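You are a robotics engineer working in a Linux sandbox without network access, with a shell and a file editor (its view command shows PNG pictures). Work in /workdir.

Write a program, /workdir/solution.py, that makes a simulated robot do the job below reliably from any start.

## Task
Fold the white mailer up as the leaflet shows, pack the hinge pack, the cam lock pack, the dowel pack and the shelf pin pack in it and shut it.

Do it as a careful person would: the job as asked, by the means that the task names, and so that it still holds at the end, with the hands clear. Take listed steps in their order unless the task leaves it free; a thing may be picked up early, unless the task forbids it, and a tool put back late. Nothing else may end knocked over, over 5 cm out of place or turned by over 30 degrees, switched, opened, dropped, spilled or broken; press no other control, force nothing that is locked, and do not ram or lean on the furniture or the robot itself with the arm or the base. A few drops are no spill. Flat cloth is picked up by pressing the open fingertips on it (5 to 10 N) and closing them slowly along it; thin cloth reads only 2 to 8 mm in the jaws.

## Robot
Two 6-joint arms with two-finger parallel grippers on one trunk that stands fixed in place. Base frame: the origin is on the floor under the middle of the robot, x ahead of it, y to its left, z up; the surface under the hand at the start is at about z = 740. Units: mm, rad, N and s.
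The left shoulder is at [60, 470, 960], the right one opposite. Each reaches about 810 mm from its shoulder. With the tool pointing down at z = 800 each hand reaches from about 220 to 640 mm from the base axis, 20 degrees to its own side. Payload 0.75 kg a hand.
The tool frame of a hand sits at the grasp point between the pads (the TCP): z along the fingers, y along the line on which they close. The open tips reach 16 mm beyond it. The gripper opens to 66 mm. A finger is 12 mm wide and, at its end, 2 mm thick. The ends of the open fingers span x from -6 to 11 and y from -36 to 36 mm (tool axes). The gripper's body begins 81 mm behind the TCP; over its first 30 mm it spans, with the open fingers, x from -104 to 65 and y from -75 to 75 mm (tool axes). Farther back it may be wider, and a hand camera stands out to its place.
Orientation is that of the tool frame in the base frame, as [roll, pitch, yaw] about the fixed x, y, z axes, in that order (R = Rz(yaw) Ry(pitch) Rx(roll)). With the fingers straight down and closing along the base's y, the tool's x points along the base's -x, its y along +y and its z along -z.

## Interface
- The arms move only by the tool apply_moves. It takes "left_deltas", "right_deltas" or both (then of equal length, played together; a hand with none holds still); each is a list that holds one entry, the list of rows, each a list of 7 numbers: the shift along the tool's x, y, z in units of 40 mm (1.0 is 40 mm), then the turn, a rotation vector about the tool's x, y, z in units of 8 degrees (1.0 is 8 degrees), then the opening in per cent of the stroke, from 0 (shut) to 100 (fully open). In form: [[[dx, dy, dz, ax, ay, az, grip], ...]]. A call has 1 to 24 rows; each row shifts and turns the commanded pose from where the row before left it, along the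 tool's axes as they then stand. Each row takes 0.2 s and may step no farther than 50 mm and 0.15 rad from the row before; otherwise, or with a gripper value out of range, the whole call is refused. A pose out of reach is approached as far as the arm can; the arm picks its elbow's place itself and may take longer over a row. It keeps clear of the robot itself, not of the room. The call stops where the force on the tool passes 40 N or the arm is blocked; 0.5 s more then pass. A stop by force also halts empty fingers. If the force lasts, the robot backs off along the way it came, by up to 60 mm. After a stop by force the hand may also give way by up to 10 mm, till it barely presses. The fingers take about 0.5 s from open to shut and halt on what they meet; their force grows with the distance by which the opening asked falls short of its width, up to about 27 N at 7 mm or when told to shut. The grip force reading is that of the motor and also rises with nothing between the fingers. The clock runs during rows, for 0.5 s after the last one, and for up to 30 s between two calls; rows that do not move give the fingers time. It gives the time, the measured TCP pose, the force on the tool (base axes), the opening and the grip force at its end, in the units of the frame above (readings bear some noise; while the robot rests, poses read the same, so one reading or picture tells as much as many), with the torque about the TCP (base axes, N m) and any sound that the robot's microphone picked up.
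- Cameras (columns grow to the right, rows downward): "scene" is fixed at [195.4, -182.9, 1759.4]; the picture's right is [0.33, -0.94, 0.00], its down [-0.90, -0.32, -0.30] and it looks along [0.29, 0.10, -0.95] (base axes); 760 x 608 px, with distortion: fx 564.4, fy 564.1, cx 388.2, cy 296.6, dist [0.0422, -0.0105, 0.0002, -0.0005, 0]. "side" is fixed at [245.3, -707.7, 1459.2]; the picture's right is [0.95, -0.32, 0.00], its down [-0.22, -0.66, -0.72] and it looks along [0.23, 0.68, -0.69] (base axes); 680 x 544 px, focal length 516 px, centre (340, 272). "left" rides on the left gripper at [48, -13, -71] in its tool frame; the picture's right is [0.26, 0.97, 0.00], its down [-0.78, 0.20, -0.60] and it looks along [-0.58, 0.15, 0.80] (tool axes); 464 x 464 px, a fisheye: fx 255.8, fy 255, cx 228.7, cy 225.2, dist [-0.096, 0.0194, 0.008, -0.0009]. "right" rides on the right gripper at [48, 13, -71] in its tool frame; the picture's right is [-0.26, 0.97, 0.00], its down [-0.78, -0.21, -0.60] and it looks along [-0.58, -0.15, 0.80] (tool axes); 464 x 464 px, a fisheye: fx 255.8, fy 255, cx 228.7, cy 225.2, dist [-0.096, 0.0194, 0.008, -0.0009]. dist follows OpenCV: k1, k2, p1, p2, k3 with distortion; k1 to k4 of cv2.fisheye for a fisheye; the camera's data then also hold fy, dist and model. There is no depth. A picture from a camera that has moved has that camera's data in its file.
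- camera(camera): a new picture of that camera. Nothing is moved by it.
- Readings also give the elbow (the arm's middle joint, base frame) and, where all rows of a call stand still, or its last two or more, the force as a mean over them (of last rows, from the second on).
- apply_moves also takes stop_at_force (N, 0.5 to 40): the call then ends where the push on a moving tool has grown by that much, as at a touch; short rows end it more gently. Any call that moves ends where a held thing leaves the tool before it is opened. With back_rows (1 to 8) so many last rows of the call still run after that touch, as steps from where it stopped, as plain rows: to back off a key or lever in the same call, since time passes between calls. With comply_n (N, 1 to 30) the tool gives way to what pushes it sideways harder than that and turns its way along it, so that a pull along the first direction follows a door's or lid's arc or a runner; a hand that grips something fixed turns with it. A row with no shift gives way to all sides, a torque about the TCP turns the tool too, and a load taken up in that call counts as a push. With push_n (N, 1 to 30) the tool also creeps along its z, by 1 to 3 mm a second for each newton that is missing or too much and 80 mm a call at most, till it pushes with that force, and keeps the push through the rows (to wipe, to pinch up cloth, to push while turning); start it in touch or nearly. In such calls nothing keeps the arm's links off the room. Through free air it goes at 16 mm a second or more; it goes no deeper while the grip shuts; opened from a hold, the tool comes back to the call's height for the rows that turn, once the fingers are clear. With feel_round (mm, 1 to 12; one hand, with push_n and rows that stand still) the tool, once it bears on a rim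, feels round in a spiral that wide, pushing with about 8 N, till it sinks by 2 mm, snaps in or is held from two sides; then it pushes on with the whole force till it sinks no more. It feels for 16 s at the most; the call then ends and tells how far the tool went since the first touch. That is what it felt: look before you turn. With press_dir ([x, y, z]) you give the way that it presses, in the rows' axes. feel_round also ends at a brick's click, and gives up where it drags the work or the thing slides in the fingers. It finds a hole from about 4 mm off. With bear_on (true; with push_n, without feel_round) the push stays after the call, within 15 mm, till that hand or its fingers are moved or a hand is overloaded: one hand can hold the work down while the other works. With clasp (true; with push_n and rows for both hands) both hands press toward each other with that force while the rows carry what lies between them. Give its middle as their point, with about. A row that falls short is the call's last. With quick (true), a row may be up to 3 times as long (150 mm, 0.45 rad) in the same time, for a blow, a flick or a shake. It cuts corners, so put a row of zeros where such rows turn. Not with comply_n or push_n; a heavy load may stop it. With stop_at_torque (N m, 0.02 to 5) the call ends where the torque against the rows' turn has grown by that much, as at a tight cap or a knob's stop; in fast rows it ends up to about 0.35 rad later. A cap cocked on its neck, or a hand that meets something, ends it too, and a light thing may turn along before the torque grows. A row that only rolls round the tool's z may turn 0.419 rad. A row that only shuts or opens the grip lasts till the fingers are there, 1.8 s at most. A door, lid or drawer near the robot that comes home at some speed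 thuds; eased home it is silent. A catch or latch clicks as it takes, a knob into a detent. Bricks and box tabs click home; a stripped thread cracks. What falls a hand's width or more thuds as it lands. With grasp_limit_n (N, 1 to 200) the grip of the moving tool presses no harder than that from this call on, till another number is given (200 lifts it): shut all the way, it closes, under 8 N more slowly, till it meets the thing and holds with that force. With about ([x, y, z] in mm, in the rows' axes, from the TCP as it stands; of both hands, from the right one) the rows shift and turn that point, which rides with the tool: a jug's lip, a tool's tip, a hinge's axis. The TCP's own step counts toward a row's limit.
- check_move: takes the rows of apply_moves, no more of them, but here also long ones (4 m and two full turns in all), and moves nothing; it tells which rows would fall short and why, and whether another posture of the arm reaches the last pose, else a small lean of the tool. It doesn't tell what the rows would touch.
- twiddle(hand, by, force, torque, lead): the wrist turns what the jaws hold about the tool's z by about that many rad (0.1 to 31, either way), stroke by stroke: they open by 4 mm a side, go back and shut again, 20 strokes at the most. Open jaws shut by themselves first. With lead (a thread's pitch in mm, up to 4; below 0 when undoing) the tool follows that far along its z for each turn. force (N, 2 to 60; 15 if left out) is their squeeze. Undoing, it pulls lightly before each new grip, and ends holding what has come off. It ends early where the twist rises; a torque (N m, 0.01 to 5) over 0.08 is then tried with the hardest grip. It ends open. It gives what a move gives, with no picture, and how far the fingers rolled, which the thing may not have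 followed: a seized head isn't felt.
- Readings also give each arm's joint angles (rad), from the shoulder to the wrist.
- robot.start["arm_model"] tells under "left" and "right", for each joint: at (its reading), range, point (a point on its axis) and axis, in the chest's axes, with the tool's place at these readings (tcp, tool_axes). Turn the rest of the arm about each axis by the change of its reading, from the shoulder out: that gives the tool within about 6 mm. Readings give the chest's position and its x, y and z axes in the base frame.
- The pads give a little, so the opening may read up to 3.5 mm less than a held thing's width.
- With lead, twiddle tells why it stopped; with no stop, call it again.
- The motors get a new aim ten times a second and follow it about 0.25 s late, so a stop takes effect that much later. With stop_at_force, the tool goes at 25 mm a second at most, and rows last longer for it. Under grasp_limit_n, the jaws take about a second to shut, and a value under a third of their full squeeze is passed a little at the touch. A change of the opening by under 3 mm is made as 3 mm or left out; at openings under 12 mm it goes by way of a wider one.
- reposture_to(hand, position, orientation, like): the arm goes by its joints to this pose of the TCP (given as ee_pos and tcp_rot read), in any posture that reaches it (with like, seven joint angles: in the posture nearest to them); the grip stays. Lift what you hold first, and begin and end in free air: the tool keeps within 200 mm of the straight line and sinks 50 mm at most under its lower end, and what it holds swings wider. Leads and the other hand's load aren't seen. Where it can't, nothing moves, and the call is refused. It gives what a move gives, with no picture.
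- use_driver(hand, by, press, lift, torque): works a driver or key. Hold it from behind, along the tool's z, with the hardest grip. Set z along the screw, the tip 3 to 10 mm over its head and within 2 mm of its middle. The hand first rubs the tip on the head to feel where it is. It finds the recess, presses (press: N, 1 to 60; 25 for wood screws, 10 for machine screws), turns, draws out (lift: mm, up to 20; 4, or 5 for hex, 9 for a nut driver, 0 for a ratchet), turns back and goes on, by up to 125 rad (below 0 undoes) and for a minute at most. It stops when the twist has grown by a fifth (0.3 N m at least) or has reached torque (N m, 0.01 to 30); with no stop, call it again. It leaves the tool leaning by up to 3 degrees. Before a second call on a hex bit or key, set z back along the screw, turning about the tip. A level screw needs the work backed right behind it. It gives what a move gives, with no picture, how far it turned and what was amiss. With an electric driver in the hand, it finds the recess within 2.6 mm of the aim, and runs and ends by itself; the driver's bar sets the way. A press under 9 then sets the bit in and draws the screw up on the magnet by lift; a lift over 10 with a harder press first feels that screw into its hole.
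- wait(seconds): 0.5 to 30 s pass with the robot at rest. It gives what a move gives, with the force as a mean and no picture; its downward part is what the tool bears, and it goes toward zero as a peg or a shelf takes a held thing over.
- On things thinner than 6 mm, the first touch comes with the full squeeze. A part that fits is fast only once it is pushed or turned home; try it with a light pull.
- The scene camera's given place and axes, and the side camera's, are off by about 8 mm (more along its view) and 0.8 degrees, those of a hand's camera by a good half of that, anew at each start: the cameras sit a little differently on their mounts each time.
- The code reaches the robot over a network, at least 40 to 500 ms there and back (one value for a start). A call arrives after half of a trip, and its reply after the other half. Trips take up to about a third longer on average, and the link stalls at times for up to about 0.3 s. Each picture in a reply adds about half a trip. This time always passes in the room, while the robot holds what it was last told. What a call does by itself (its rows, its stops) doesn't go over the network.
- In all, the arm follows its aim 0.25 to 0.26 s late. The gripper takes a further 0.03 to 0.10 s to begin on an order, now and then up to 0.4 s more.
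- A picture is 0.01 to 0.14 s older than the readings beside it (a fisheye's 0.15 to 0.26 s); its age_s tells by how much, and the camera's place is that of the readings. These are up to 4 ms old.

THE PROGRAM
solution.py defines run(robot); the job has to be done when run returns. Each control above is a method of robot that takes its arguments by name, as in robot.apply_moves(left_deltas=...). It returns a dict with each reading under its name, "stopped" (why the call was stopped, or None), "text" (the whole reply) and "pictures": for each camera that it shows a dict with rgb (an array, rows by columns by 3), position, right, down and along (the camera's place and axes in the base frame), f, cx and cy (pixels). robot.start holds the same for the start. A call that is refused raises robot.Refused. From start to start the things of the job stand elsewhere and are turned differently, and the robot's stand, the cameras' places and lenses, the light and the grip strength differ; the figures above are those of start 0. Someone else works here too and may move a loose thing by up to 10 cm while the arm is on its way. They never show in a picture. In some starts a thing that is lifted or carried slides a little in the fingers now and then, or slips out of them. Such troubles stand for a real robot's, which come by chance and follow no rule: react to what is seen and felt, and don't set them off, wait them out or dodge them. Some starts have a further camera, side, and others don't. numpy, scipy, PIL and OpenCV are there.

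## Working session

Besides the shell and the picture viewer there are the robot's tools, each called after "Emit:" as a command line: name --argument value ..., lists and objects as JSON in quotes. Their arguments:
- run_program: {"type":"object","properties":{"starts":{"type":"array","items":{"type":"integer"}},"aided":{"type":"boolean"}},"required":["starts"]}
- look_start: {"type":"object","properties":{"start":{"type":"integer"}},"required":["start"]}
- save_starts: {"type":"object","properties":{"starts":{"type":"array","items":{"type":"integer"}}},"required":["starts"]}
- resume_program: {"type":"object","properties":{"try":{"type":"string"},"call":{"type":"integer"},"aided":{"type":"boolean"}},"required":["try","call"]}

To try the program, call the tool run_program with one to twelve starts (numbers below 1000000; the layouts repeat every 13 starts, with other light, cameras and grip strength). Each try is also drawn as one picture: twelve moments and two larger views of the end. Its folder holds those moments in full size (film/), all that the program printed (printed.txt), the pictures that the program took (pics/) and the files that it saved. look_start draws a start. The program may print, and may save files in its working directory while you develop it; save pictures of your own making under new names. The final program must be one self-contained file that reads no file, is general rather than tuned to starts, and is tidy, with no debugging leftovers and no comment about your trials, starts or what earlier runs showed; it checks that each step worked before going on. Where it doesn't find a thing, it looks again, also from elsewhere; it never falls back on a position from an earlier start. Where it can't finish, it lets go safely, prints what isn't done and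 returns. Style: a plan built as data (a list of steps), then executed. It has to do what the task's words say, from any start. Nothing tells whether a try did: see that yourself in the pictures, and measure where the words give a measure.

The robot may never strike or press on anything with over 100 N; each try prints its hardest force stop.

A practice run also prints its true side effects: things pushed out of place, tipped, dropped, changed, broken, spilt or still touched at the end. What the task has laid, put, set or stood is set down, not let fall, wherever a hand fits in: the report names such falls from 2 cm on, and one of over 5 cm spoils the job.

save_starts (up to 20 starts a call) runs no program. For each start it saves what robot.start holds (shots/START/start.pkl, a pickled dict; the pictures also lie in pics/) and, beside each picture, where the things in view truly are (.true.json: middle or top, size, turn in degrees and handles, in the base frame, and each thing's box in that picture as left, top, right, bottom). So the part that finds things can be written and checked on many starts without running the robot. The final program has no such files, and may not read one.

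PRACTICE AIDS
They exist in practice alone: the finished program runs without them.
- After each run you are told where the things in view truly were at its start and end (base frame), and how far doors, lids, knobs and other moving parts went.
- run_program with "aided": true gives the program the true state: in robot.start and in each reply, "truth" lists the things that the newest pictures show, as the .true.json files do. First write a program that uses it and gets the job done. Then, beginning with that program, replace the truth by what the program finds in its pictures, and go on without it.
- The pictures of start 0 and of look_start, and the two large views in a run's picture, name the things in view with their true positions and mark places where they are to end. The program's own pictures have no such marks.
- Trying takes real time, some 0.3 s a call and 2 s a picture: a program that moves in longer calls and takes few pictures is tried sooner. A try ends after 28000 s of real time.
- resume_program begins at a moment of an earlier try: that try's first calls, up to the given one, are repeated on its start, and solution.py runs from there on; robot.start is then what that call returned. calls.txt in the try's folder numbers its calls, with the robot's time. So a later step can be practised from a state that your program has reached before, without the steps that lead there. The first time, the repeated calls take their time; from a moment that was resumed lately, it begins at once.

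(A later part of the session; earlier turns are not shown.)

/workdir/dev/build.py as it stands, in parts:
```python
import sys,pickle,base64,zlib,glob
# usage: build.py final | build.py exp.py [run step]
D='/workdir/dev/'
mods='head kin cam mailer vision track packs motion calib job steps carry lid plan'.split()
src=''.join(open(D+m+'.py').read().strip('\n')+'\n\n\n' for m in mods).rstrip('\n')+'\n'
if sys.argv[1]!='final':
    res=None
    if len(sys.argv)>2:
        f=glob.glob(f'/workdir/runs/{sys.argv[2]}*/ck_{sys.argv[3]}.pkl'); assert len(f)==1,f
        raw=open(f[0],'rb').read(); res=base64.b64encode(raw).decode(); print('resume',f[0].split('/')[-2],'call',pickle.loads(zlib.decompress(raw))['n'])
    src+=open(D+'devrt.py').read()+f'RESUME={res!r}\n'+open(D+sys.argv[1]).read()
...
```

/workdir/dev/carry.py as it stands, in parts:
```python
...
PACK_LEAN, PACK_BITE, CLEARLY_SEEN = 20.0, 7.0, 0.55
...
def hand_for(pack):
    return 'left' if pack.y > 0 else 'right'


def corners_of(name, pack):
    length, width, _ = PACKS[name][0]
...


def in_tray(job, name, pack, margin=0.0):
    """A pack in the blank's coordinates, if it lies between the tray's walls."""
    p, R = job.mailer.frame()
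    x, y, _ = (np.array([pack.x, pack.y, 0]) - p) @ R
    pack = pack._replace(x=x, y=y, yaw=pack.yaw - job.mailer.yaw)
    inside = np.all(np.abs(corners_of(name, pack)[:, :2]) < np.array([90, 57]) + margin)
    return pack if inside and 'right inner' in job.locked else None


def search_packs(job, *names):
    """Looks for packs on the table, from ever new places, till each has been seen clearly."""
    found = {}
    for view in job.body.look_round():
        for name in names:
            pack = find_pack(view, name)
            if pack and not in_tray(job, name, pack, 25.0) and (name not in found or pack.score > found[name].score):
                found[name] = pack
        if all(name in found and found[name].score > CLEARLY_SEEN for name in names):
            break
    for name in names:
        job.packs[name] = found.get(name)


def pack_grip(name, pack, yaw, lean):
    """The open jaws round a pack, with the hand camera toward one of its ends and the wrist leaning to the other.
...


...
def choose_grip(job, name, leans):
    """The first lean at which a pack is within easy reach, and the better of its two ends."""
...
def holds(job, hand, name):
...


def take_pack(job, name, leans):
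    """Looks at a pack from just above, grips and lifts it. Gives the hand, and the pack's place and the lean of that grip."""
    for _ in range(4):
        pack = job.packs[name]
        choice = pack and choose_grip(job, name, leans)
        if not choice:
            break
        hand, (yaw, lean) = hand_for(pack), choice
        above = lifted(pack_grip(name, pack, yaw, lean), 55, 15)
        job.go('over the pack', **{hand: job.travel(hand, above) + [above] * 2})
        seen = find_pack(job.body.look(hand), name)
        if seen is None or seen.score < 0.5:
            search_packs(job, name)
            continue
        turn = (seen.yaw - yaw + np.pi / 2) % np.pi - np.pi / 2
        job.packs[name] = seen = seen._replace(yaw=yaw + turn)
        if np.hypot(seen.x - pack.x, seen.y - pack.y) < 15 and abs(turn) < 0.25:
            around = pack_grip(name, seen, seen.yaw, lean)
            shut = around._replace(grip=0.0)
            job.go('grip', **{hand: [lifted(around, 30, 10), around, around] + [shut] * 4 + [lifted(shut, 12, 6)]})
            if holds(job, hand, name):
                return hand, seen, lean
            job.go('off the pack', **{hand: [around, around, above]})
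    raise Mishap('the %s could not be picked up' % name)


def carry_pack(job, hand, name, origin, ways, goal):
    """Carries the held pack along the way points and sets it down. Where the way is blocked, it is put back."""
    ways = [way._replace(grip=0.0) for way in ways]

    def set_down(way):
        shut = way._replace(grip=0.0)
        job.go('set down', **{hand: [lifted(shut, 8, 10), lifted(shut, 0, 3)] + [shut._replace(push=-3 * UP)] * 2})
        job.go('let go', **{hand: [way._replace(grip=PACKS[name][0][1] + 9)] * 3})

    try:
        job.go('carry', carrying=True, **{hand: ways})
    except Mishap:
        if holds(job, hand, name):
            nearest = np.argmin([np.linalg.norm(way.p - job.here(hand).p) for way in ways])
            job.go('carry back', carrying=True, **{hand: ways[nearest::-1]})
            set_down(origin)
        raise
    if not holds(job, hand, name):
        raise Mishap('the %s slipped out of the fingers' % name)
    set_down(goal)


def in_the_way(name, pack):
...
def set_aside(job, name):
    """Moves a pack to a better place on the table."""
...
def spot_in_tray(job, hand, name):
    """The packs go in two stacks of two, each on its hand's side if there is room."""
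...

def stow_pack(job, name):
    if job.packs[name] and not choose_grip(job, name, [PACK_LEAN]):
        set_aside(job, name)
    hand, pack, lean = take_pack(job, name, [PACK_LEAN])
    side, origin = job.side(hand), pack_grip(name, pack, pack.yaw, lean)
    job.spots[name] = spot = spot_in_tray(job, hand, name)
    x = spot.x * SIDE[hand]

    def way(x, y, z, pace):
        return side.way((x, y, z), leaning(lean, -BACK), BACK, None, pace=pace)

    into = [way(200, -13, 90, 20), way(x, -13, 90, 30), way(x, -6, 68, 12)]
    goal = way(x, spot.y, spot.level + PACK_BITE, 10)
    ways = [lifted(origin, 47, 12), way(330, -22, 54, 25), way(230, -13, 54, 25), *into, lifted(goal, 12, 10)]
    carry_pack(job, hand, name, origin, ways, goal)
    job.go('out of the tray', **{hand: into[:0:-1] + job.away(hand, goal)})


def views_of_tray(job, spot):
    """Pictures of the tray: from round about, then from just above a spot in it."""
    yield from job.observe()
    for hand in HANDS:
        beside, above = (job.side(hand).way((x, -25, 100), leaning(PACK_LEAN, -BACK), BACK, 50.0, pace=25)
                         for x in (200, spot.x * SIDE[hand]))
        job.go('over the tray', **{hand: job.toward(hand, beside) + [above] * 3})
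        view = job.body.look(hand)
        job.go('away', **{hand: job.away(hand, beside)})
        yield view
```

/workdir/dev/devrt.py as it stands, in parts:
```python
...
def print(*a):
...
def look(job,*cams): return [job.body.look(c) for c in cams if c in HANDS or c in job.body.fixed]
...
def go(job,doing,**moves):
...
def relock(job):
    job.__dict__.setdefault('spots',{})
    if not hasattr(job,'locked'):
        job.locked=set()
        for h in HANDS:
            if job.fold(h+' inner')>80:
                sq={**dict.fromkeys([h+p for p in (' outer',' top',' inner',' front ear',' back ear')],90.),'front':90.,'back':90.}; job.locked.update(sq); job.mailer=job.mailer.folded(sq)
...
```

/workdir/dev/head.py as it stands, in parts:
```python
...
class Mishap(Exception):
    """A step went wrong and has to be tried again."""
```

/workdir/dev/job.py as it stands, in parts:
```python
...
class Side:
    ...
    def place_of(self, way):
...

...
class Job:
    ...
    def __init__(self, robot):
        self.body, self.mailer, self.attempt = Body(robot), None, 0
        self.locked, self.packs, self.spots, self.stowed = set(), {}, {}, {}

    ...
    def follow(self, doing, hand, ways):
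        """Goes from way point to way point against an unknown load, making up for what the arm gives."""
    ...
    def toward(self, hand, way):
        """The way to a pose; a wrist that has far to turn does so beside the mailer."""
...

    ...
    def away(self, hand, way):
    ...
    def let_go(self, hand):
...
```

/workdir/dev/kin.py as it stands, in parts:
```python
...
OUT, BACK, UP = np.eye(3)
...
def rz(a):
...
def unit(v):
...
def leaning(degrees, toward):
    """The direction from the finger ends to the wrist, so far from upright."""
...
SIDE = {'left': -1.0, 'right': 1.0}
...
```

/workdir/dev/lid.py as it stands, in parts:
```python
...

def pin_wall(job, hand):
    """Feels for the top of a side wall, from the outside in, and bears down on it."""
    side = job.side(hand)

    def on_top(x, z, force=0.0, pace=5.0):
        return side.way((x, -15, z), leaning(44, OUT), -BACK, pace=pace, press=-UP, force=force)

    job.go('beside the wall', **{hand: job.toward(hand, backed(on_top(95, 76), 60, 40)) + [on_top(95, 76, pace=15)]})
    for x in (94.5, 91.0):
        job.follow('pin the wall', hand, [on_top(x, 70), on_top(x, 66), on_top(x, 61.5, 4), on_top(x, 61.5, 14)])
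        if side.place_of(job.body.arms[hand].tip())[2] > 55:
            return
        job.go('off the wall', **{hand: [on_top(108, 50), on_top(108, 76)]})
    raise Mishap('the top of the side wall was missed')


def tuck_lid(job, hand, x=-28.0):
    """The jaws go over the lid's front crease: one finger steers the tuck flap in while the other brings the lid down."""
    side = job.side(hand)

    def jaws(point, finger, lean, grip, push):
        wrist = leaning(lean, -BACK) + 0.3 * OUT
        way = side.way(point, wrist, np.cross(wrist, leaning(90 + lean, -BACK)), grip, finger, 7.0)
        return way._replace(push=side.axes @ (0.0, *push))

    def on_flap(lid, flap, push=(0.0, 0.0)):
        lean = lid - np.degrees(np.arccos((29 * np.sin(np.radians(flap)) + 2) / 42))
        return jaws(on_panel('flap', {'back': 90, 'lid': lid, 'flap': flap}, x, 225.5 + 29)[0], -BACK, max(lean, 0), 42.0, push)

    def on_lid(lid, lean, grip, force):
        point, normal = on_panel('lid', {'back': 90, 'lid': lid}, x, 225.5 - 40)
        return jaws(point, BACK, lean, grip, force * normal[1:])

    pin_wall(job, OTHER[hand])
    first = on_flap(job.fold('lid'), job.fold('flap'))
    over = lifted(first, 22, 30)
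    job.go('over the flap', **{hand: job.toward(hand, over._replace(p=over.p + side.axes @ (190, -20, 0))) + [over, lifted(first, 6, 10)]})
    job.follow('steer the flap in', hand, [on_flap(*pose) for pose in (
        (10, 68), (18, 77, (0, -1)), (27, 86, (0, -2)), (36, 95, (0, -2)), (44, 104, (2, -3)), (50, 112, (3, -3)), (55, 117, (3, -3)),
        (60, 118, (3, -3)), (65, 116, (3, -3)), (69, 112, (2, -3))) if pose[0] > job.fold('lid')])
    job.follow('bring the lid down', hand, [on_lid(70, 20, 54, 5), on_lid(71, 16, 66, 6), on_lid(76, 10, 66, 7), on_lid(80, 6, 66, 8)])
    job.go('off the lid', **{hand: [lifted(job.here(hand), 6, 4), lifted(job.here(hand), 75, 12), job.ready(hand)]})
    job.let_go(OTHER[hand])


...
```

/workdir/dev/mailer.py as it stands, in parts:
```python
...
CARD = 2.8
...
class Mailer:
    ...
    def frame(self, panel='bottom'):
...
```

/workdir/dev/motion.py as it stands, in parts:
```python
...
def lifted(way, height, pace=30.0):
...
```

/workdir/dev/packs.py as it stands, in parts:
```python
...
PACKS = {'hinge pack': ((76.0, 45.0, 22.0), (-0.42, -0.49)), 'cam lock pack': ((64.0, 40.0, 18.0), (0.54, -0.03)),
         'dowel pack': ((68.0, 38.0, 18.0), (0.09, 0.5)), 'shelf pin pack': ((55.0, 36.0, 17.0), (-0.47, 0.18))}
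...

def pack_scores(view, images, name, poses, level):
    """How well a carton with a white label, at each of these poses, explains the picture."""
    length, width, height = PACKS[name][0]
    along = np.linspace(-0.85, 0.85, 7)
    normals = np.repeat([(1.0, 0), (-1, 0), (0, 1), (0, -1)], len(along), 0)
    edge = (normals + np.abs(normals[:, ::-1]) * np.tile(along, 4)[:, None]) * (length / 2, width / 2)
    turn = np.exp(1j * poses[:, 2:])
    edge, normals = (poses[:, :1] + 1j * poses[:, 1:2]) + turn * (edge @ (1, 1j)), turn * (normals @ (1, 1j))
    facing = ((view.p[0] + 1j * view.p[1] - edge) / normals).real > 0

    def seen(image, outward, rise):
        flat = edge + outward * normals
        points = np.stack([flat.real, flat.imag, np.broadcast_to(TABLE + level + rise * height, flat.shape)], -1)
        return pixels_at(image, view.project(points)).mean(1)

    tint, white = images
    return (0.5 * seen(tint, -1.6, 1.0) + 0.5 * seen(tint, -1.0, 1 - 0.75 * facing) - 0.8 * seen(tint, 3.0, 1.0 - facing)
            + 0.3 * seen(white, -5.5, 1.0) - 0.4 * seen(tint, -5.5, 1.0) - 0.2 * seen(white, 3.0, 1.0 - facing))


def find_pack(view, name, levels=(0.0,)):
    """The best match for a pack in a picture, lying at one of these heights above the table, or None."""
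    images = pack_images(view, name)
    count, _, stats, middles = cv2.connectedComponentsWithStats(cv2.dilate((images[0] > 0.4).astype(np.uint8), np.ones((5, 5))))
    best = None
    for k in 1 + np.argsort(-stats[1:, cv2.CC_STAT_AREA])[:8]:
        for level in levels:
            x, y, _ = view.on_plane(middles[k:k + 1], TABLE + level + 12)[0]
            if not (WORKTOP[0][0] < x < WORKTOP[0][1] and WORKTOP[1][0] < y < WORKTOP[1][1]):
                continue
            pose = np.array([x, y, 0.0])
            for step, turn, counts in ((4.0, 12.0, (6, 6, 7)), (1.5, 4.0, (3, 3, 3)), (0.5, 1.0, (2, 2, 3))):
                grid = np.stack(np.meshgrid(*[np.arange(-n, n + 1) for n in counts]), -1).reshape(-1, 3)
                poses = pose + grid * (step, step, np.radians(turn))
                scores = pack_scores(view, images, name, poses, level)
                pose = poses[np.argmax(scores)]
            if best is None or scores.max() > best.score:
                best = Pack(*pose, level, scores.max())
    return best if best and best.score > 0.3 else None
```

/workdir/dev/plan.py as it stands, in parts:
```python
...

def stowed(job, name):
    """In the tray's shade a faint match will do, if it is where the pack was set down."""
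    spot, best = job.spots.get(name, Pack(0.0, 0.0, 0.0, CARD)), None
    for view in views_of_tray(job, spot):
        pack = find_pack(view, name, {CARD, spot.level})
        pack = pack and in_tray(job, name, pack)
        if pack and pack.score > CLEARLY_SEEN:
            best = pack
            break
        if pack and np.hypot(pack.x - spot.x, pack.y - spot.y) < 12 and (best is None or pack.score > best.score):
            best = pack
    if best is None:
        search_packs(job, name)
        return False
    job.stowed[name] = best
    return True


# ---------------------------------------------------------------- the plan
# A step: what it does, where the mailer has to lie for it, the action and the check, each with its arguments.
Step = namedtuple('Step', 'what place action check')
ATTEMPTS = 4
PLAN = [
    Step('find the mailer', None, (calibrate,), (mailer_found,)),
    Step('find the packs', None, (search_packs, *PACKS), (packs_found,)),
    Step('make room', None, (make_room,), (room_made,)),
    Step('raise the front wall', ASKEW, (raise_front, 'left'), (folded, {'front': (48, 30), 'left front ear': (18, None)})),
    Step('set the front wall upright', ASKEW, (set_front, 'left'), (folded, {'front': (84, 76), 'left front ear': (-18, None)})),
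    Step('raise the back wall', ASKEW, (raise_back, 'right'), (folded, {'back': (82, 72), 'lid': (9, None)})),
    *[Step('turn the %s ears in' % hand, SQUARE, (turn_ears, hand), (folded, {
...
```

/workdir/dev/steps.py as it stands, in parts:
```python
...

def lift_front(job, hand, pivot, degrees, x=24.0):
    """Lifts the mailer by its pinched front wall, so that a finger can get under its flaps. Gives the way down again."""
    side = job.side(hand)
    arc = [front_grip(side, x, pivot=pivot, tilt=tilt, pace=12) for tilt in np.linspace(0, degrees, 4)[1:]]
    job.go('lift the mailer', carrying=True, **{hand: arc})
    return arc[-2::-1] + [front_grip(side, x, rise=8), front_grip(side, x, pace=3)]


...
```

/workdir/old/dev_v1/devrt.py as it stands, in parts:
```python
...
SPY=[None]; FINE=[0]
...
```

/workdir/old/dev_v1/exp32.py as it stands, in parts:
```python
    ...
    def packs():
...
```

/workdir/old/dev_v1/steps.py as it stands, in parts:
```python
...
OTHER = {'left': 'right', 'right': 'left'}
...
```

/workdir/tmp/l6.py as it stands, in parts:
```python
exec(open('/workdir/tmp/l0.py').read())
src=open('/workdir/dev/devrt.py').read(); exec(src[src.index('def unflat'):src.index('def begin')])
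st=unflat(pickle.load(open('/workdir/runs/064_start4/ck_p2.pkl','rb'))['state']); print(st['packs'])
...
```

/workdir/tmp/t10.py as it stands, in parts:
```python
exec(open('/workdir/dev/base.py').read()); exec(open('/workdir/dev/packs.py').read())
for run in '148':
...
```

View /workdir/tmp/s.png

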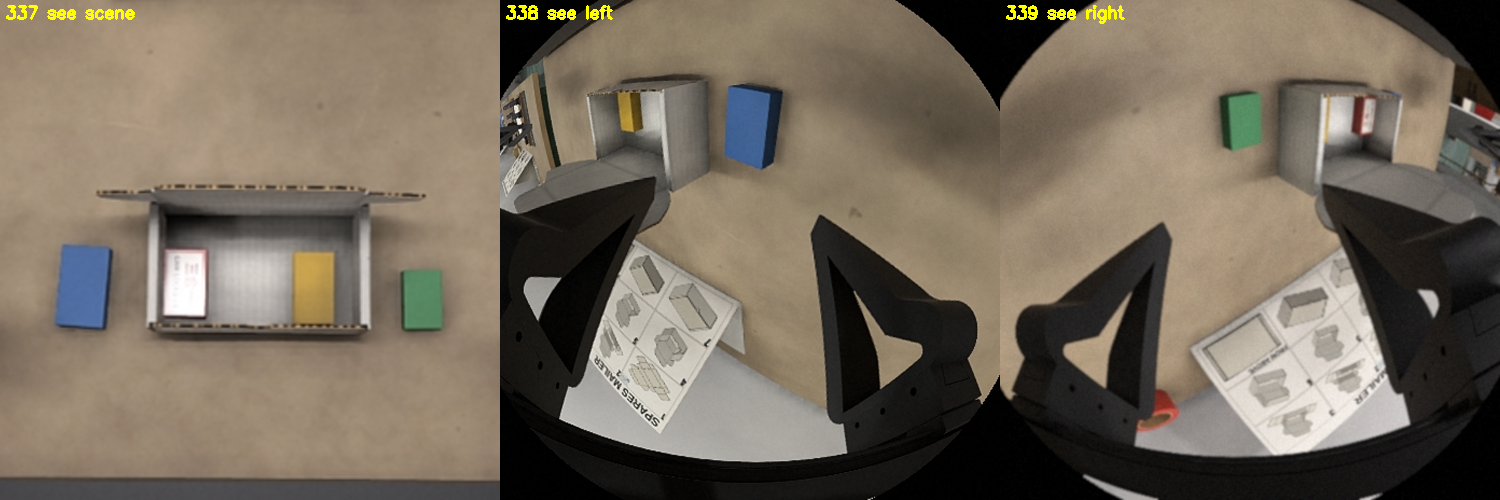

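```bash
cd /workdir; python3 - <<'E'
s=open('dev/packs.py').read()
s=s.replace('''def pack_scores(view, images, name, poses, level):
    """How well a carton with a white label, at each of these poses, explains the picture."""''','''def pack_scores(view, images, name, poses, level, fallen):
    """How well a carton with a white label, at each of these poses, explains the picture. A fallen one may lie label down."""''')
s=s.replace('''    return (0.5 * seen(tint, -1.6, 1.0) + 0.5 * seen(tint, -1.0, 1 - 0.75 * facing) - 0.8 * seen(tint, 3.0, 1.0 - facing)
            + 0.3 * seen(white, -5.5, 1.0) - 0.4 * seen(tint, -5.5, 1.0) - 0.2 * seen(white, 3.0, 1.0 - facing))
''','''    plain = seen(tint, -5.5, 1.0)
    top = 0.3 * seen(white, -5.5, 1.0) - 0.4 * plain
    return (0.5 * seen(tint, -1.6, 1.0) + 0.5 * seen(tint, -1.0, 1 - 0.75 * facing) - 0.8 * seen(tint, 3.0, 1.0 - facing)
            + (np.maximum(top, 0.5 * plain - 0.4) if fallen else top) - 0.2 * seen(white, 3.0, 1.0 - facing))
''')
s=s.replace("def find_pack(view, name, levels=(0.0,)):","def find_pack(view, name, fallen, levels=(0.0,)):").replace("pack_scores(view, images, name, poses, level)\n","pack_scores(view, images, name, poses, level, fallen)\n")
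open('dev/packs.py','w').write(s)

s=open('dev/job.py').read()
s=s.replace("self.locked, self.packs, self.spots, self.stowed = set(), {}, {}, {}","self.locked, self.fallen = set(), set()\n        self.packs, self.spots, self.stowed = {}, {}, {}")
open('dev/job.py','w').write(s)

s=open('dev/carry.py').read()
old=s[s.index('def in_tray'):s.index('def search_packs')]
s=s.replace(old,'''def on_blank(job, pack):
    """A pack in the blank's coordinates."""
    p, R = job.mailer.frame()
    x, y, _ = (np.array([pack.x, pack.y, 0]) - p) @ R
    return pack._replace(x=x, y=y, yaw=pack.yaw - job.mailer.yaw)


def in_tray(job, pack):
    pack = on_blank(job, pack)
    return abs(pack.x) < 98 and abs(pack.y) < 62 and 'right inner' in job.locked


''')
s=s.replace("pack = find_pack(view, name)\n            if pack and not in_tray(job, name, pack, 25.0) and","pack = find_pack(view, name, name in job.fallen)\n            if pack and not in_tray(job, pack) and")
s=s.replace("seen = find_pack(job.body.look(hand), name)","seen = find_pack(job.body.look(hand), name, name in job.fallen)")
s=s.replace('''            set_down(origin)
        raise
    if not holds(job, hand, name):
''','''            set_down(origin)
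        else:
            job.fallen.add(name)
        raise
    if not holds(job, hand, name):
        job.fallen.add(name)
''')
s=s.replace('''def stow_pack(job, name):
    if job.packs[name] and not choose_grip''','''def slide_pack(job, name, x, y):
    """Drags a pack under the finger ends to a place in the blank's coordinates."""
    hand, pack = hand_for(job.packs[name]), on_blank(job, job.packs[name])
    side, top = job.side(hand), pack.level + PACKS[name][0][2]
    start, goal = (side.way((u * SIDE[hand], v, top), leaning(PACK_LEAN, -BACK), BACK, pace=5, press=-UP)
                   for u, v in ((pack.x, pack.y), (x, y)))
    above, pull = lifted(start, 95 - top), 1.5 * unit(goal.p - start.p) - 3 * UP
    job.go('over the pack', **{hand: job.toward(hand, above) + [lifted(start, 15, 10), start]})
    job.follow('slide the pack', hand, [start._replace(push=-3 * UP), start._replace(push=pull), goal._replace(push=pull), goal])
    job.go('off the pack', **{hand: [lifted(goal, 10, 10), lifted(goal, 95 - top, 20)]})
    job.packs[name] = job.packs[name]._replace(**dict(zip('xy', job.mailer.at((x, y, 0)))))


def settle_pack(job, name):
    """Draws a pack that has fallen into the tray clear of the walls: to its spot, or beside the pack that it should lie on."""
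    spot, x = job.spots[name], on_blank(job, job.packs[name]).x
    if spot.level == CARD or abs(x - spot.x) < 22:
        slide_pack(job, name, spot.x, spot.y)
    else:
        job.packs[name] = job.packs[name]._replace(level=CARD)
        slide_pack(job, name, np.clip(x, -55, 55), spot.y)


def stow_pack(job, name):
    if job.packs[name] and in_tray(job, job.packs[name]):
        return settle_pack(job, name)
    near = job.packs[name] and on_blank(job, job.packs[name])
    if near and abs(near.x) < 215 and abs(near.y) < 120:
        slide_pack(job, name, 235 * np.sign(near.x), near.y)
    if job.packs[name] and not choose_grip''')
open('dev/carry.py','w').write(s)

s=open('dev/plan.py').read()
old=s[s.index('def stowed'):s.index('# ---------------------------------------------------------------- the plan')]
s=s.replace(old,'''def stowed(job, name):
    """In the tray's shade a faint match will do, if it is where the pack was set down."""
    if name not in job.spots:
        search_packs(job, name)
        return False
    spot, matches = job.spots[name], []

    def on_spot(pack):
        return np.hypot(*np.subtract(on_blank(job, pack), spot)[:2]) < 12

    def clear_of_walls(pack):
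        return np.all(np.abs(corners_of(name, on_blank(job, pack))[:, :2] - (0, 4)) < (83, 54))

    for view in views_of_tray(job, spot):
        pack = find_pack(view, name, name in job.fallen, {CARD, spot.level})
        if pack and in_tray(job, pack):
            matches.append(pack)
            if pack.score > CLEARLY_SEEN:
                break
    best = max(matches, key=lambda pack: pack.score + 0.25 * on_spot(pack), default=None)
    if best and (on_spot(best) or spot.level > CARD and best.score > CLEARLY_SEEN and clear_of_walls(best)):
        job.stowed[name] = on_blank(job, best)
        return True
    search_packs(job, name)
    job.packs[name] = max(filter(None, (best, job.packs[name])), key=lambda pack: pack.score, default=None)
    return False


''')
open('dev/plan.py','w').write(s)
s=open('dev/devrt.py').read()
s=s.replace("job.__dict__.setdefault('spots',{})","job.__dict__.setdefault('spots',{}); job.__dict__.setdefault('fallen',set())")
open('dev/devrt.py','w').write(s)
E
cat > dev/e1.py <<'E'
LAST_STEP=18
DROP={'hinge pack':120,'cam lock pack':68,'dowel pack':88,'shelf pin pack':104}
_carry=carry_pack
def carry_pack(job, hand, name, origin, ways, goal):
    if job.attempt or name not in DROP: return _carry(job, hand, name, origin, ways, goal)
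    side=job.side(hand); ways=[w._replace(grip=0.0) for w in ways]
    a,b=ways[3],ways[4]; xa,xb=side.place_of(a)[0],side.place_of(b)[0]
    at=lambda x:a._replace(p=a.p+(b.p-a.p)*(x-xa)/(xb-xa),pace=30)
    job.go('carry',**{hand:ways[:4]+[at(DROP[name])]*3})
    job.go('drop',**{hand:[at(DROP[name])._replace(grip=PACKS[name][0][1]+10)]*4})
    job.fallen.add(name)
    raise Mishap('test')
_has=has_worked
def has_worked(job,step):
    r=_has(job,step); name=step.action[1]; p,R=job.mailer.frame(); T=SPY[0].all
    if name in PACKS:
        print('  CHECK',r,name,'est',np.array(job.stowed[name] if r else on_blank(job,job.packs[name]) if job.packs[name] else [0.]).round(2).tolist(),'true',[(n[0],((np.array(T[n]['centre'])-p)@R).round().tolist(),T[n]['yaw'],T[n].get('tilt')) for n in PACKS if n in T and abs(T[n]['centre'][1])<260])
    return r
E
python3 dev/build.py e1.py 073_start40 9
```

```text
resume 073_start40 call 249
2040 lines
```

Emit:
resume_program --try "073_start40" --call 249 --aided true

```text
start 40: the program ran to its end; ended at 1295 s after 230 calls; force stops 2, the hardest at 40 N; side effects: sp pack cam was dropped, not set down; cam lock pack was let fall 6 cm into its place; picture: runs/078_start40/film.png
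truly, at the start (base frame, mm): white mailer middle [302.0, 1.0, 741.0], turned -111.0 degrees; hinge pack middle [290.0, 371.0, 751.0], turned -83.0 degrees; white mailer inside top [306.0, 0.0, 743.0], turned -111.0 degrees; cam lock pack middle [456.0, 302.0, 749.0], turned 85.0 degrees; dowel pack middle [433.0, -359.0, 749.0], turned 56.0 degrees; shelf pin pack middle [510.0, -232.0, 748.0], turned -66.0 degrees; white mailer left inner wall middle [372.0, 181.0, 741.0], turned to 0.0 degrees (shut 90.0, open 0.0); white mailer left wall top middle [361.0, 151.0, 741.0], turned to 0.0 degrees (shut 90.0, open 0.0); white mailer left outer wall middle [349.0, 120.0, 741.0], turned to -0.0 degrees (shut 90.0, open 0.0); white mailer left front ear middle [267.0, 144.0, 741.0], turned to -0.0 degrees (shut 90.0, open 0.0); white mailer left back ear middle [425.0, 82.0, 741.0], turned to 0.0 degrees (shut 90.0, open 0.0); white mailer right back ear middle [337.0, -141.0, 741.0], turned to 0.0 degrees (shut 90.0, open 0.0); white mailer right outer wall middle [256.0, -118.0, 741.0], turned to -0.0 degrees (shut 90.0, open 0.0); white mailer back wall middle [382.0, -30.0, 741.0], turned to -0.0 degrees (shut 90.0, open 0.0); white mailer right lid wing middle [422.0, -162.0, 741.0], turned to 0.0 degrees (shut 90.0, open 0.0); white mailer right wall top middle [244.0, -149.0, 741.0], turned to 0.0 degrees (shut 90.0, open 0.0)
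truly, at the end (base frame, mm): white mailer middle [370.0, 15.0, 741.0], turned -91.0 degrees; hinge pack middle [377.0, 47.0, 754.0], turned 2.0 degrees; white mailer inside top [374.0, 15.0, 743.0], turned -91.0 degrees; cam lock pack middle [350.0, 92.0, 763.0], turned 176.0 degrees; dowel pack middle [433.0, -359.0, 749.0], turned 56.0 degrees; shelf pin pack middle [541.0, -340.0, 748.0], turned -66.0 degrees; white mailer left lid wing middle [424.0, 123.0, 856.0], turned to 0.0 degrees (shut 90.0, open 0.0); white mailer right lid wing middle [421.0, -94.0, 856.0], turned to 0.5 degrees (shut 90.0, open 0.0); white mailer left wall top middle [371.0, 110.0, 800.0], turned to 92.6 degrees (shut 90.0, open 0.0); white mailer tuck flap middle [415.0, 15.0, 936.0], turned to 0.8 degrees (shut 90.0, open 0.0); white mailer right wall top middle [369.0, -80.0, 801.0], turned to 89.7 degrees (shut 90.0, open 0.0); white mailer left outer wall middle [371.0, 114.0, 771.0], turned to 89.5 degrees (shut 90.0, open 0.0); white mailer left inner wall middle [371.0, 106.0, 771.0], turned to 86.7 degrees (shut 90.0, open 0.0); white mailer left back ear middle [403.0, 110.0, 770.0], turned to 89.5 degrees (shut 90.0, open 0.0); white mailer right outer wall middle [369.0, -83.0, 771.0], turned to 89.5 degrees (shut 90.0, open 0.0); white mailer right inner wall middle [369.0, -76.0, 772.0], turned to 89.6 degrees (shut 90.0, open 0.0)
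truly, parts that move: white mailer left inner wall turns from 90 (shut) to 0 (open) degrees: 0 at the start, 0 to 89.8 on the way, 86.7 at the end; white mailer left wall top turns from 90 (shut) to 0 (open) degrees: 0 at the start, 0 to 93.3 on the way, 92.6 at the end; white mailer left outer wall turns from 90 (shut) to 0 (open) degrees: -0 at the start, -0 to 90 on the way, 89.5 at the end; white mailer left front ear turns from 90 (shut) to 0 (open) degrees: -0 at the start, -0 to -0 on the way, -0 at the end; white mailer left back ear turns from 90 (shut) to 0 (open) degrees: 0 at the start, 0 to 89.5 on the way, 89.5 at the end; white mailer right back ear turns from 90 (shut) to 0 (open) degrees: 0 at the start, 0 to 89.5 on the way, 89.5 at the end; white mailer right outer wall turns from 90 (shut) to 0 (open) degrees: -0 at the start, -0 to 89.5 on the way, 89.5 at the end; white mailer back wall turns from 90 (shut) to 0 (open) degrees: -0 at the start, -0 to 89.5 on the way, 89.2 at the end
UNFINISHED at 11 pack the cam lock pack it did not work in 4 attempts
```

```bash
cd /workdir; grep -E "CHECK|slide the pack|Trouble|UNFIN|Error|^@1[4-8]|stopped" runs/078_start40/log.txt | sed -E 's/ (lbe|lfe|rbe|rfe|lo|ro|rt|ri|front|li|lt|back|lid)=[0-9]+//g' | tr -s ' ' | cut -c1-280
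```

```text
Trouble while trying to pack the hinge pack: test.
 CHECK False hinge pack est [-117.2, -12.94, 1.45, 0.0, 0.35] true [('h', [-127.0, -11.0, 24.0], 173.0, 60)]
296 slide the pack | l [-117 -15 23] e[ 0 -2 -1] F[ 2 1 10] o0 M[369 -8 741] -91 t0
297 slide the pack | l [-117 -15 22] e[ 0 -2 -1] F[ 4 -0 8] o0 M[369 -8 741] -91 t0
298 slide the pack | l [-235 -12 23] e[ 0 1 -1] F[6 2 3] o0 M[369 -8 741] -91 t0
299 slide the pack | l [-237 -12 24] e[-2 1 0] F[ 4 2 -3] o0 M[369 -8 741] -91 t0
 CHECK True hinge pack est [-38.96, 4.61, 1.56, 2.8, 0.59] true [('h', [-40.0, 4.0, 13.0], 0.0, 0)]
Trouble while trying to pack the cam lock pack: test.
 CHECK False cam lock pack est [-94.27, -12.37, 1.55, 2.8, 0.34] true [('h', [-38.0, 3.0, 13.0], 0.0, 0), ('c', [-81.0, -12.0, 22.0], 179.0, 90)]
 [364] ['stopped in row 19 (left hand): the force on the tool passed its limit at 40 N (the readings are from after the stop); the commanded pose is now the measured one']
Trouble while trying to pack the cam lock pack: over the pack: stopped in row 19 (left hand): the force on the tool passed its limit at 40 N (the readings are from after the stop); the commanded pose is now the measured one.
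 CHECK False cam lock pack est [-67.35, -16.33, 1.51, 24.8, 0.71] true [('h', [-39.0, 4.0, 13.0], -4.0, 0), ('c', [-82.0, -12.0, 22.0], 176.0, 90)]
395 slide the pack | l [-62 -17 28] e[ 5 -0 6] F[ 2 1 10] o0 M[370 -10 741] -95 t0
396 slide the pack | l [-62 -17 27] e[ 5 -0 5] F[ 3 -2 11] o0 M[370 -10 741] -95 t0
397 slide the pack | l [-61 1 17] e[-6 -2 -6] F[-6 -5 7] o0 M[380 -11 741] -98 t0
398 slide the pack | l [-60 4 18] e[-5 1 -5] F[-3 -3 1] o0 M[380 -11 741] -98 t0
 CHECK False cam lock pack est [-98.46, -5.78, 1.59, 0.0, 0.71] true [('h', [-34.0, 7.0, 13.0], -6.0, 0), ('c', [-82.0, -13.0, 22.0], 172.0, 90)]
439 slide the pack | l [-81 32 44] e[ 3 13 21] F[-3 2 22] o0 M[371 3 741] -90 t0
440 slide the pack | l [-80 32 44] e[ 4 13 21] F[-9 1 31] o0 M[371 3 741] -90 t0
 [441] ['stopped in row 4 (left hand): the force on the tool passed its limit at 40 N (the readings are from after the stop); the commanded pose is now the measured one']
441 slide the pack | l [-75 29 36] e[0 0 0] F[ 1 -1 1] o0 M[371 7 741] -89 t0
Trouble while trying to pack the cam lock pack: slide the pack: stopped in row 4 (left hand): the force on the tool passed its limit at 40 N (the readings are from after the stop); the commanded pose is now the measured one.
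 CHECK False cam lock pack est [-88.89, -18.67, 1.53, 2.8, 0.31] true [('h', [-33.0, 10.0, 13.0], 2.0, 0), ('c', [-78.0, -18.0, 22.0], 176.0, 90)]
UNFINISHED at 11 pack the cam lock pack it did not work in 4 attempts
```

```bash
cd /workdir; python3 - <<'E'
s=open('dev/job.py').read()
s=s.replace("self.locked, self.fallen = set(), set()\n","self.locked, self.fallen, self.placed = set(), set(), set()\n")
open('dev/job.py','w').write(s)

s=open('dev/carry.py').read()
old=s[s.index('def slide_pack'):s.index('def views_of_tray')]
new='''def slide_pack(job, name, x, y):
    """Feels for the top of a pack that lies by a side wall, and drags it to a place in the blank's coordinates."""
    hand, pack = hand_for(job.packs[name]), on_blank(job, job.packs[name])
    side, inside = job.side(hand), in_tray(job, job.packs[name])
    start = np.array([min(pack.x * SIDE[hand], 78) if inside else max(pack.x * SIDE[hand], 114), np.clip(pack.y, -40, 10)])
    goal, wrist = np.array([x * SIDE[hand], y]), leaning(PACK_LEAN, -BACK) + (-0.25 if inside else 0.25) * OUT
    pull = side.axes @ np.append(1.5 * unit(goal - start), -3)

    def way(place, z, pace=5.0):
        return side.way((*place, z), wrist, BACK, pace=pace, press=-UP)

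    job.go('over the pack', **{hand: job.toward(hand, way(start, 95, 30)) + [way(start, 54, 10)]})
    for z in range(50, 8, -3):
        job.go('feel for the pack', **{hand: [way(start, z)]})
        if job.body.reply[hand + '_ft_force'][2] > 7:
            break
    job.follow('slide the pack', hand, [way(place, z + 5)._replace(push=pull) for place in np.linspace(start, goal, 3)])
    job.go('off the pack', **{hand: [way(goal, z + 12), way(goal, 95, 20)]})
    job.packs[name] = job.packs[name]._replace(**dict(zip('xy', job.mailer.at((x, y, 0)))))


def in_tray_way(job, hand, x, y, z, pace=10.0):
    return job.side(hand).way((x * SIDE[hand], y, z), leaning(PACK_LEAN, -BACK), BACK, None, pace=pace)


def put_in_tray(job, hand, name, origin, ways):
    spot = job.spots[name]
    goal = in_tray_way(job, hand, spot.x, spot.y, spot.level + PACK_BITE)
    carry_pack(job, hand, name, origin, ways + [lifted(goal, 12, 10)], goal)
    job.placed.add(name)
    job.go('out of the tray', **{hand: [in_tray_way(job, hand, spot.x, y, z, pace) for y, z, pace in ((-6, 68, 10), (-13, 90, 20))]
                                 + job.away(hand, goal)})


def settle_pack(job, name):
    """A pack that has fallen into the tray is drawn toward its spot, or from there taken up and set down properly."""
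    spot, pack, hand = job.spots[name], on_blank(job, job.packs[name]), hand_for(job.packs[name])
    turn = pack.yaw % np.pi - np.pi / 2
    if spot.level > CARD and abs(pack.x - spot.x) > 20:
        slide_pack(job, name, np.clip(pack.x, -52, 52), spot.y)
    elif abs(pack.x - spot.x) > 10 or abs(pack.y - spot.y) > 22:
        slide_pack(job, name, spot.x, spot.y)
    elif abs(turn) < 0.5:
        around = pack_grip(name, job.packs[name]._replace(level=spot.level), job.mailer.yaw + np.pi / 2 + turn, PACK_LEAN)
        around = around._replace(grip=PACKS[name][0][1] + 14)
        above = in_tray_way(job, hand, pack.x, -13, 90, 30)._replace(grip=around.grip)
        job.go('grip', **{hand: job.toward(hand, above) + [lifted(around, 30, 10), around, around] + [around._replace(grip=0.0)] * 4})
        put_in_tray(job, hand, name, around, [lifted(around, 14, 6)])


def stow_pack(job, name):
    job.placed.discard(name)
    if job.packs[name] and in_tray(job, job.packs[name]):
        return settle_pack(job, name)
    near = job.packs[name] and on_blank(job, job.packs[name])
    if near and abs(near.x) < 215 and abs(near.y) < 100:
        slide_pack(job, name, 235 * np.sign(near.x), near.y)
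    if job.packs[name] and not choose_grip(job, name, [PACK_LEAN]):
        set_aside(job, name)
    hand, pack, lean = take_pack(job, name, [PACK_LEAN])
    job.spots[name] = spot = spot_in_tray(job, hand, name)
    origin, s = pack_grip(name, pack, pack.yaw, lean), SIDE[hand]
    put_in_tray(job, hand, name, origin, [lifted(origin, 47, 12)] + [in_tray_way(job, hand, *way) for way in (
        (330 * s, -22, 54, 25), (230 * s, -13, 54, 25), (200 * s, -13, 90, 20), (spot.x, -13, 90, 30), (spot.x, -6, 68, 12))])


'''
s=s.replace(old,new)
s=s.replace('''        beside, above = (job.side(hand).way((x, -25, 100), leaning(PACK_LEAN, -BACK), BACK, 50.0, pace=25)
                         for x in (200, spot.x * SIDE[hand]))
''','''        beside, above = (in_tray_way(job, hand, x, -25, 100, 25)._replace(grip=50.0) for x in (200 * SIDE[hand], spot.x))
''')
open('dev/carry.py','w').write(s)

s=open('dev/plan.py').read()
s=s.replace('''    if best and (on_spot(best) or spot.level > CARD and best.score > CLEARLY_SEEN and clear_of_walls(best)):
''','''    if best and (name in job.placed and on_spot(best) or job.attempt > 1 and best.score > CLEARLY_SEEN and clear_of_walls(best)):
''')
open('dev/plan.py','w').write(s)
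s=open('dev/devrt.py').read()
s=s.replace("job.__dict__.setdefault('spots',{});","job.__dict__.setdefault('spots',{}); job.__dict__.setdefault('placed',set());")
open('dev/devrt.py','w').write(s)
E
sed -i "s/^DROP=.*/DROP={'hinge pack':66,'cam lock pack':36,'dowel pack':88,'shelf pin pack':68}/" dev/e1.py
python3 dev/build.py e1.py 073_start40 9
```

```text
resume 073_start40 call 249
2059 lines
```

Emit:
resume_program --try "073_start40" --call 249 --aided true

```text
start 40: the program ran to its end; ended at 1100 s after 165 calls; force stops 0; side effects: sp pack hinge was dropped, not set down; hinge pack was let fall 7 cm into its place; picture: runs/079_start40/film.png
truly, at the start (base frame, mm): white mailer middle [302.0, 1.0, 741.0], turned -111.0 degrees; hinge pack middle [290.0, 371.0, 751.0], turned -83.0 degrees; white mailer inside top [306.0, 0.0, 743.0], turned -111.0 degrees; cam lock pack middle [456.0, 302.0, 749.0], turned 85.0 degrees; dowel pack middle [433.0, -359.0, 749.0], turned 56.0 degrees; shelf pin pack middle [510.0, -232.0, 748.0], turned -66.0 degrees; white mailer left inner wall middle [372.0, 181.0, 741.0], turned to 0.0 degrees (shut 90.0, open 0.0); white mailer left wall top middle [361.0, 151.0, 741.0], turned to 0.0 degrees (shut 90.0, open 0.0); white mailer left outer wall middle [349.0, 120.0, 741.0], turned to -0.0 degrees (shut 90.0, open 0.0); white mailer left front ear middle [267.0, 144.0, 741.0], turned to -0.0 degrees (shut 90.0, open 0.0); white mailer left back ear middle [425.0, 82.0, 741.0], turned to 0.0 degrees (shut 90.0, open 0.0); white mailer right back ear middle [337.0, -141.0, 741.0], turned to 0.0 degrees (shut 90.0, open 0.0); white mailer right outer wall middle [256.0, -118.0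, 741.0], turned to -0.0 degrees (shut 90.0, open 0.0); white mailer back wall middle [382.0, -30.0, 741.0], turned to -0.0 degrees (shut 90.0, open 0.0); white mailer right lid wing middle [422.0, -162.0, 741.0], turned to 0.0 degrees (shut 90.0, open 0.0); white mailer right wall top middle [244.0, -149.0, 741.0], turned to 0.0 degrees (shut 90.0, open 0.0)
truly, at the end (base frame, mm): white mailer middle [395.0, -45.0, 741.0], turned -88.0 degrees; hinge pack middle [379.0, 16.0, 754.0], turned -178.0 degrees; white mailer inside top [399.0, -45.0, 743.0], turned -88.0 degrees; cam lock pack middle [461.0, 343.0, 749.0], turned 85.0 degrees; dowel pack middle [433.0, -359.0, 749.0], turned 56.0 degrees; shelf pin pack middle [541.0, -340.0, 748.0], turned -66.0 degrees; white mailer right lid wing middle [449.0, -151.0, 856.0], turned to 0.5 degrees (shut 90.0, open 0.0); white mailer tuck flap middle [436.0, -43.0, 935.0], turned to 0.8 degrees (shut 90.0, open 0.0); white mailer right wall top middle [398.0, -140.0, 801.0], turned to 89.7 degrees (shut 90.0, open 0.0); white mailer left lid wing middle [441.0, 66.0, 856.0], turned to 0.0 degrees (shut 90.0, open 0.0); white mailer right outer wall middle [399.0, -143.0, 771.0], turned to 89.5 degrees (shut 90.0, open 0.0); white mailer right inner wall middle [398.0, -136.0, 772.0], turned to 89.6 degrees (shut 90.0, open 0.0); white mailer right back ear middle [430.0, -138.0, 770.0], turned to 89.5 degrees (shut 90.0, open 0.0); white mailer lid middle [445.0, -43.0, 855.0], turned to 7.2 degrees (shut 90.0, open 0.0); white mailer left wall top middle [391.0, 50.0, 801.0], turned to 89.6 degrees (shut 90.0, open 0.0); white mailer front wall middle [338.0, -47.0, 771.0], turned to 89.8 degrees (shut 90.0,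 open 0.0)
truly, parts that move: white mailer left inner wall turns from 90 (shut) to 0 (open) degrees: 0 at the start, 0 to 89.7 on the way, 89.7 at the end; white mailer left wall top turns from 90 (shut) to 0 (open) degrees: 0 at the start, 0 to 89.6 on the way, 89.6 at the end; white mailer left outer wall turns from 90 (shut) to 0 (open) degrees: -0 at the start, -0 to 89.5 on the way, 89.5 at the end; white mailer left front ear turns from 90 (shut) to 0 (open) degrees: -0 at the start, -0 to -0 on the way, -0 at the end; white mailer left back ear turns from 90 (shut) to 0 (open) degrees: 0 at the start, 0 to 89.5 on the way, 89.5 at the end; white mailer right back ear turns from 90 (shut) to 0 (open) degrees: 0 at the start, 0 to 89.5 on the way, 89.5 at the end; white mailer right outer wall turns from 90 (shut) to 0 (open) degrees: -0 at the start, -0 to 89.5 on the way, 89.5 at the end; white mailer back wall turns from 90 (shut) to 0 (open) degrees: -0 at the start, -0 to 89.4 on the way, 89.4 at the end
UNFINISHED at 10 pack the hinge pack it did not work in 4 attempts
```

```bash
cd /workdir; cat > tmp/pk.sh <<'E'
grep -E "CHECK|slide the pack|Trouble|UNFIN|Error|^@1[4-8]|stopped|set down" runs/$1/log.txt | sed -E 's/ (lbe|lfe|rbe|rfe|lo|ro|rt|ri|front|li|lt|back|lid)=[0-9]+//g; s/ \(the readings.*//' | tr -s ' ' | cut -c1-290
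E
sh tmp/pk.sh 079_start40
```

```text
Trouble while trying to pack the hinge pack: test.
 CHECK False hinge pack est [-66.18, -14.28, 1.56, 2.8, 0.63] true [('h', [-66.0, -12.0, 13.0], 180.0, 0)]
303 slide the pack | l [-68 -14 26] e[-1 0 2] F[0 1 6] o0 M[369 1 741] -90 t0
304 slide the pack | l [-47 -7 26] e[ 1 -2 2] F[-9 -4 7] o0 M[377 -19 741] -90 t0
305 slide the pack | l [-30 3 26] e[ 1 -0 2] F[-9 -6 9] o0 M[388 -35 741] -89 t0
 CHECK False hinge pack est [-65.45, -13.61, 1.55, 2.8, 0.6] true [('h', [-66.0, -11.0, 13.0], -179.0, 0)]
Trouble while trying to pack the hinge pack: the hinge pack slipped out of the fingers.
 CHECK False hinge pack est [-62.97, -13.1, 1.54, 2.8, 0.6] true [('h', [-64.0, -12.0, 13.0], -180.0, 0)]
389 slide the pack | l [-63 -13 26] e[-0 0 2] F[-0 1 6] o0 M[377 -13 741] -89 t0
390 slide the pack | l [-45 -7 26] e[ 2 -2 2] F[-9 -5 8] o0 M[385 -30 741] -88 t0
391 slide the pack | l [-28 1 26] e[ 3 -2 2] F[-9 -5 9] o0 M[395 -45 741] -88 t0
 CHECK False hinge pack est [-61.46, -13.58, 1.55, 2.8, 0.61] true [('h', [-62.0, -11.0, 13.0], -178.0, 0)]
UNFINISHED at 10 pack the hinge pack it did not work in 4 attempts
```

```bash
cd /workdir; python3 - <<'E'
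s=open('dev/job.py').read()
s=s.replace("self.packs, self.spots, self.stowed = {}, {}, {}","self.packs, self.spots, self.stowed, self.astray = {}, {}, {}, None")
open('dev/job.py','w').write(s)

s=open('dev/carry.py').read()
old=s[s.index('def slide_pack'):s.index('def in_tray_way')]
new='''def slide_pack(job, pack, x, y):
    """Feels for the top of a pack that lies by a side wall and drags it away. Places are in the blank's coordinates."""
    hand, inside = 'left' if pack.x < 0 else 'right', abs(pack.x) < 98
    start = np.array([min(abs(pack.x), 78) if inside else max(abs(pack.x), 114), np.clip(pack.y, -40, 10)])
    side, goal = job.side(hand), np.array([x * SIDE[hand], y])
    wrist, pull = leaning(PACK_LEAN, -BACK) + (-0.25 if inside else 0.25) * OUT, side.axes @ np.append(2 * unit(goal - start), -3)

    def way(place, z, pace=5.0):
        return side.way((*place, z), wrist, BACK, pace=pace, press=-UP)

    pin_wall(job, OTHER[hand])
    job.go('over the pack', **{hand: job.toward(hand, way(start, 95, 30)) + [way(start, 54, 10)]})
    for z in range(50, 8, -3):
        job.go('feel for the pack', **{hand: [way(start, z)]})
        if job.body.reply[hand + '_ft_force'][2] > 7:
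            break
    job.follow('slide the pack', hand, [way(place, z + 5)._replace(push=pull) for place in np.linspace(start, goal, 3)])
    job.go('off the pack', **{hand: [way(goal, z + 12), way(goal, 95, 20)]})
    job.let_go(OTHER[hand])


'''
s=s.replace(old,new)
old=s[s.index('def settle_pack'):s.index("    if job.packs[name] and not choose_grip")]
new='''def settle_pack(job, name, pack):
    """A pack that has fallen into the tray is drawn toward its spot, or from there taken up and set down properly."""
    spot, hand, turn = job.spots[name], 'left' if pack.x < 0 else 'right', pack.yaw % np.pi - np.pi / 2
    if spot.level > CARD and abs(pack.x - spot.x) > 20:
        slide_pack(job, pack, np.clip(pack.x, -52, 52), spot.y)
    elif abs(pack.x - spot.x) > 10 or abs(pack.y - spot.y) > 22:
        slide_pack(job, pack, spot.x, spot.y)
    elif abs(turn) < 0.5:
        around = in_tray_way(job, hand, pack.x, pack.y, spot.level + PACK_BITE)
        around = around._replace(R=rz(turn) @ around.R, grip=PACKS[name][0][1] + 14)
        above = in_tray_way(job, hand, pack.x, -13, 90, 30)._replace(grip=around.grip)
        job.go('grip', **{hand: job.toward(hand, above) + [lifted(around, 30, 10), around, around] + [around._replace(grip=0.0)] * 4})
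        put_in_tray(job, hand, name, around, [lifted(around, 14, 6)])


def stow_pack(job, name):
    job.placed.discard(name)
    if job.astray:
        return settle_pack(job, name, job.astray)
    near = job.packs[name] and on_blank(job, job.packs[name])
    if near and abs(near.x) < 215 and abs(near.y) < 100:
        slide_pack(job, near, 235 * np.sign(near.x), near.y)
        search_packs(job, name)
'''
s=s.replace(old,new)
# pin_wall is now shared: move it ahead of the packs
l=open('dev/lid.py').read()
pw=l[l.index('def pin_wall'):l.index('def tuck_lid')]
open('dev/lid.py','w').write(l.replace(pw,''))
st=open('dev/steps.py').read()
open('dev/steps.py','w').write(st.replace('def lift_front',pw+'def lift_front'))
open('dev/carry.py','w').write(s)

s=open('dev/plan.py').read()
s=s.replace('''        job.stowed[name] = on_blank(job, best)
        return True
    search_packs(job, name)
    job.packs[name] = max(filter(None, (best, job.packs[name])), key=lambda pack: pack.score, default=None)
    return False
''','''        job.stowed[name], job.astray = on_blank(job, best), None
        return True
    search_packs(job, name)
    job.astray = on_blank(job, best) if best and not (job.packs[name] and job.packs[name].score > best.score) else None
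    return False
''')
open('dev/plan.py','w').write(s)
s=open('dev/devrt.py').read()
s=s.replace("job.__dict__.setdefault('spots',{});","job.__dict__.setdefault('spots',{}); job.__dict__.setdefault('astray',None);")
open('dev/devrt.py','w').write(s)
s=open('dev/e1.py').read()
s=s.replace("job.stowed[name] if r else","job.stowed[name] if r else job.astray if job.astray else")
open('dev/e1.py','w').write(s)
E
python3 dev/build.py e1.py 073_start40 9
```

```text
resume 073_start40 call 249
2059 lines
```

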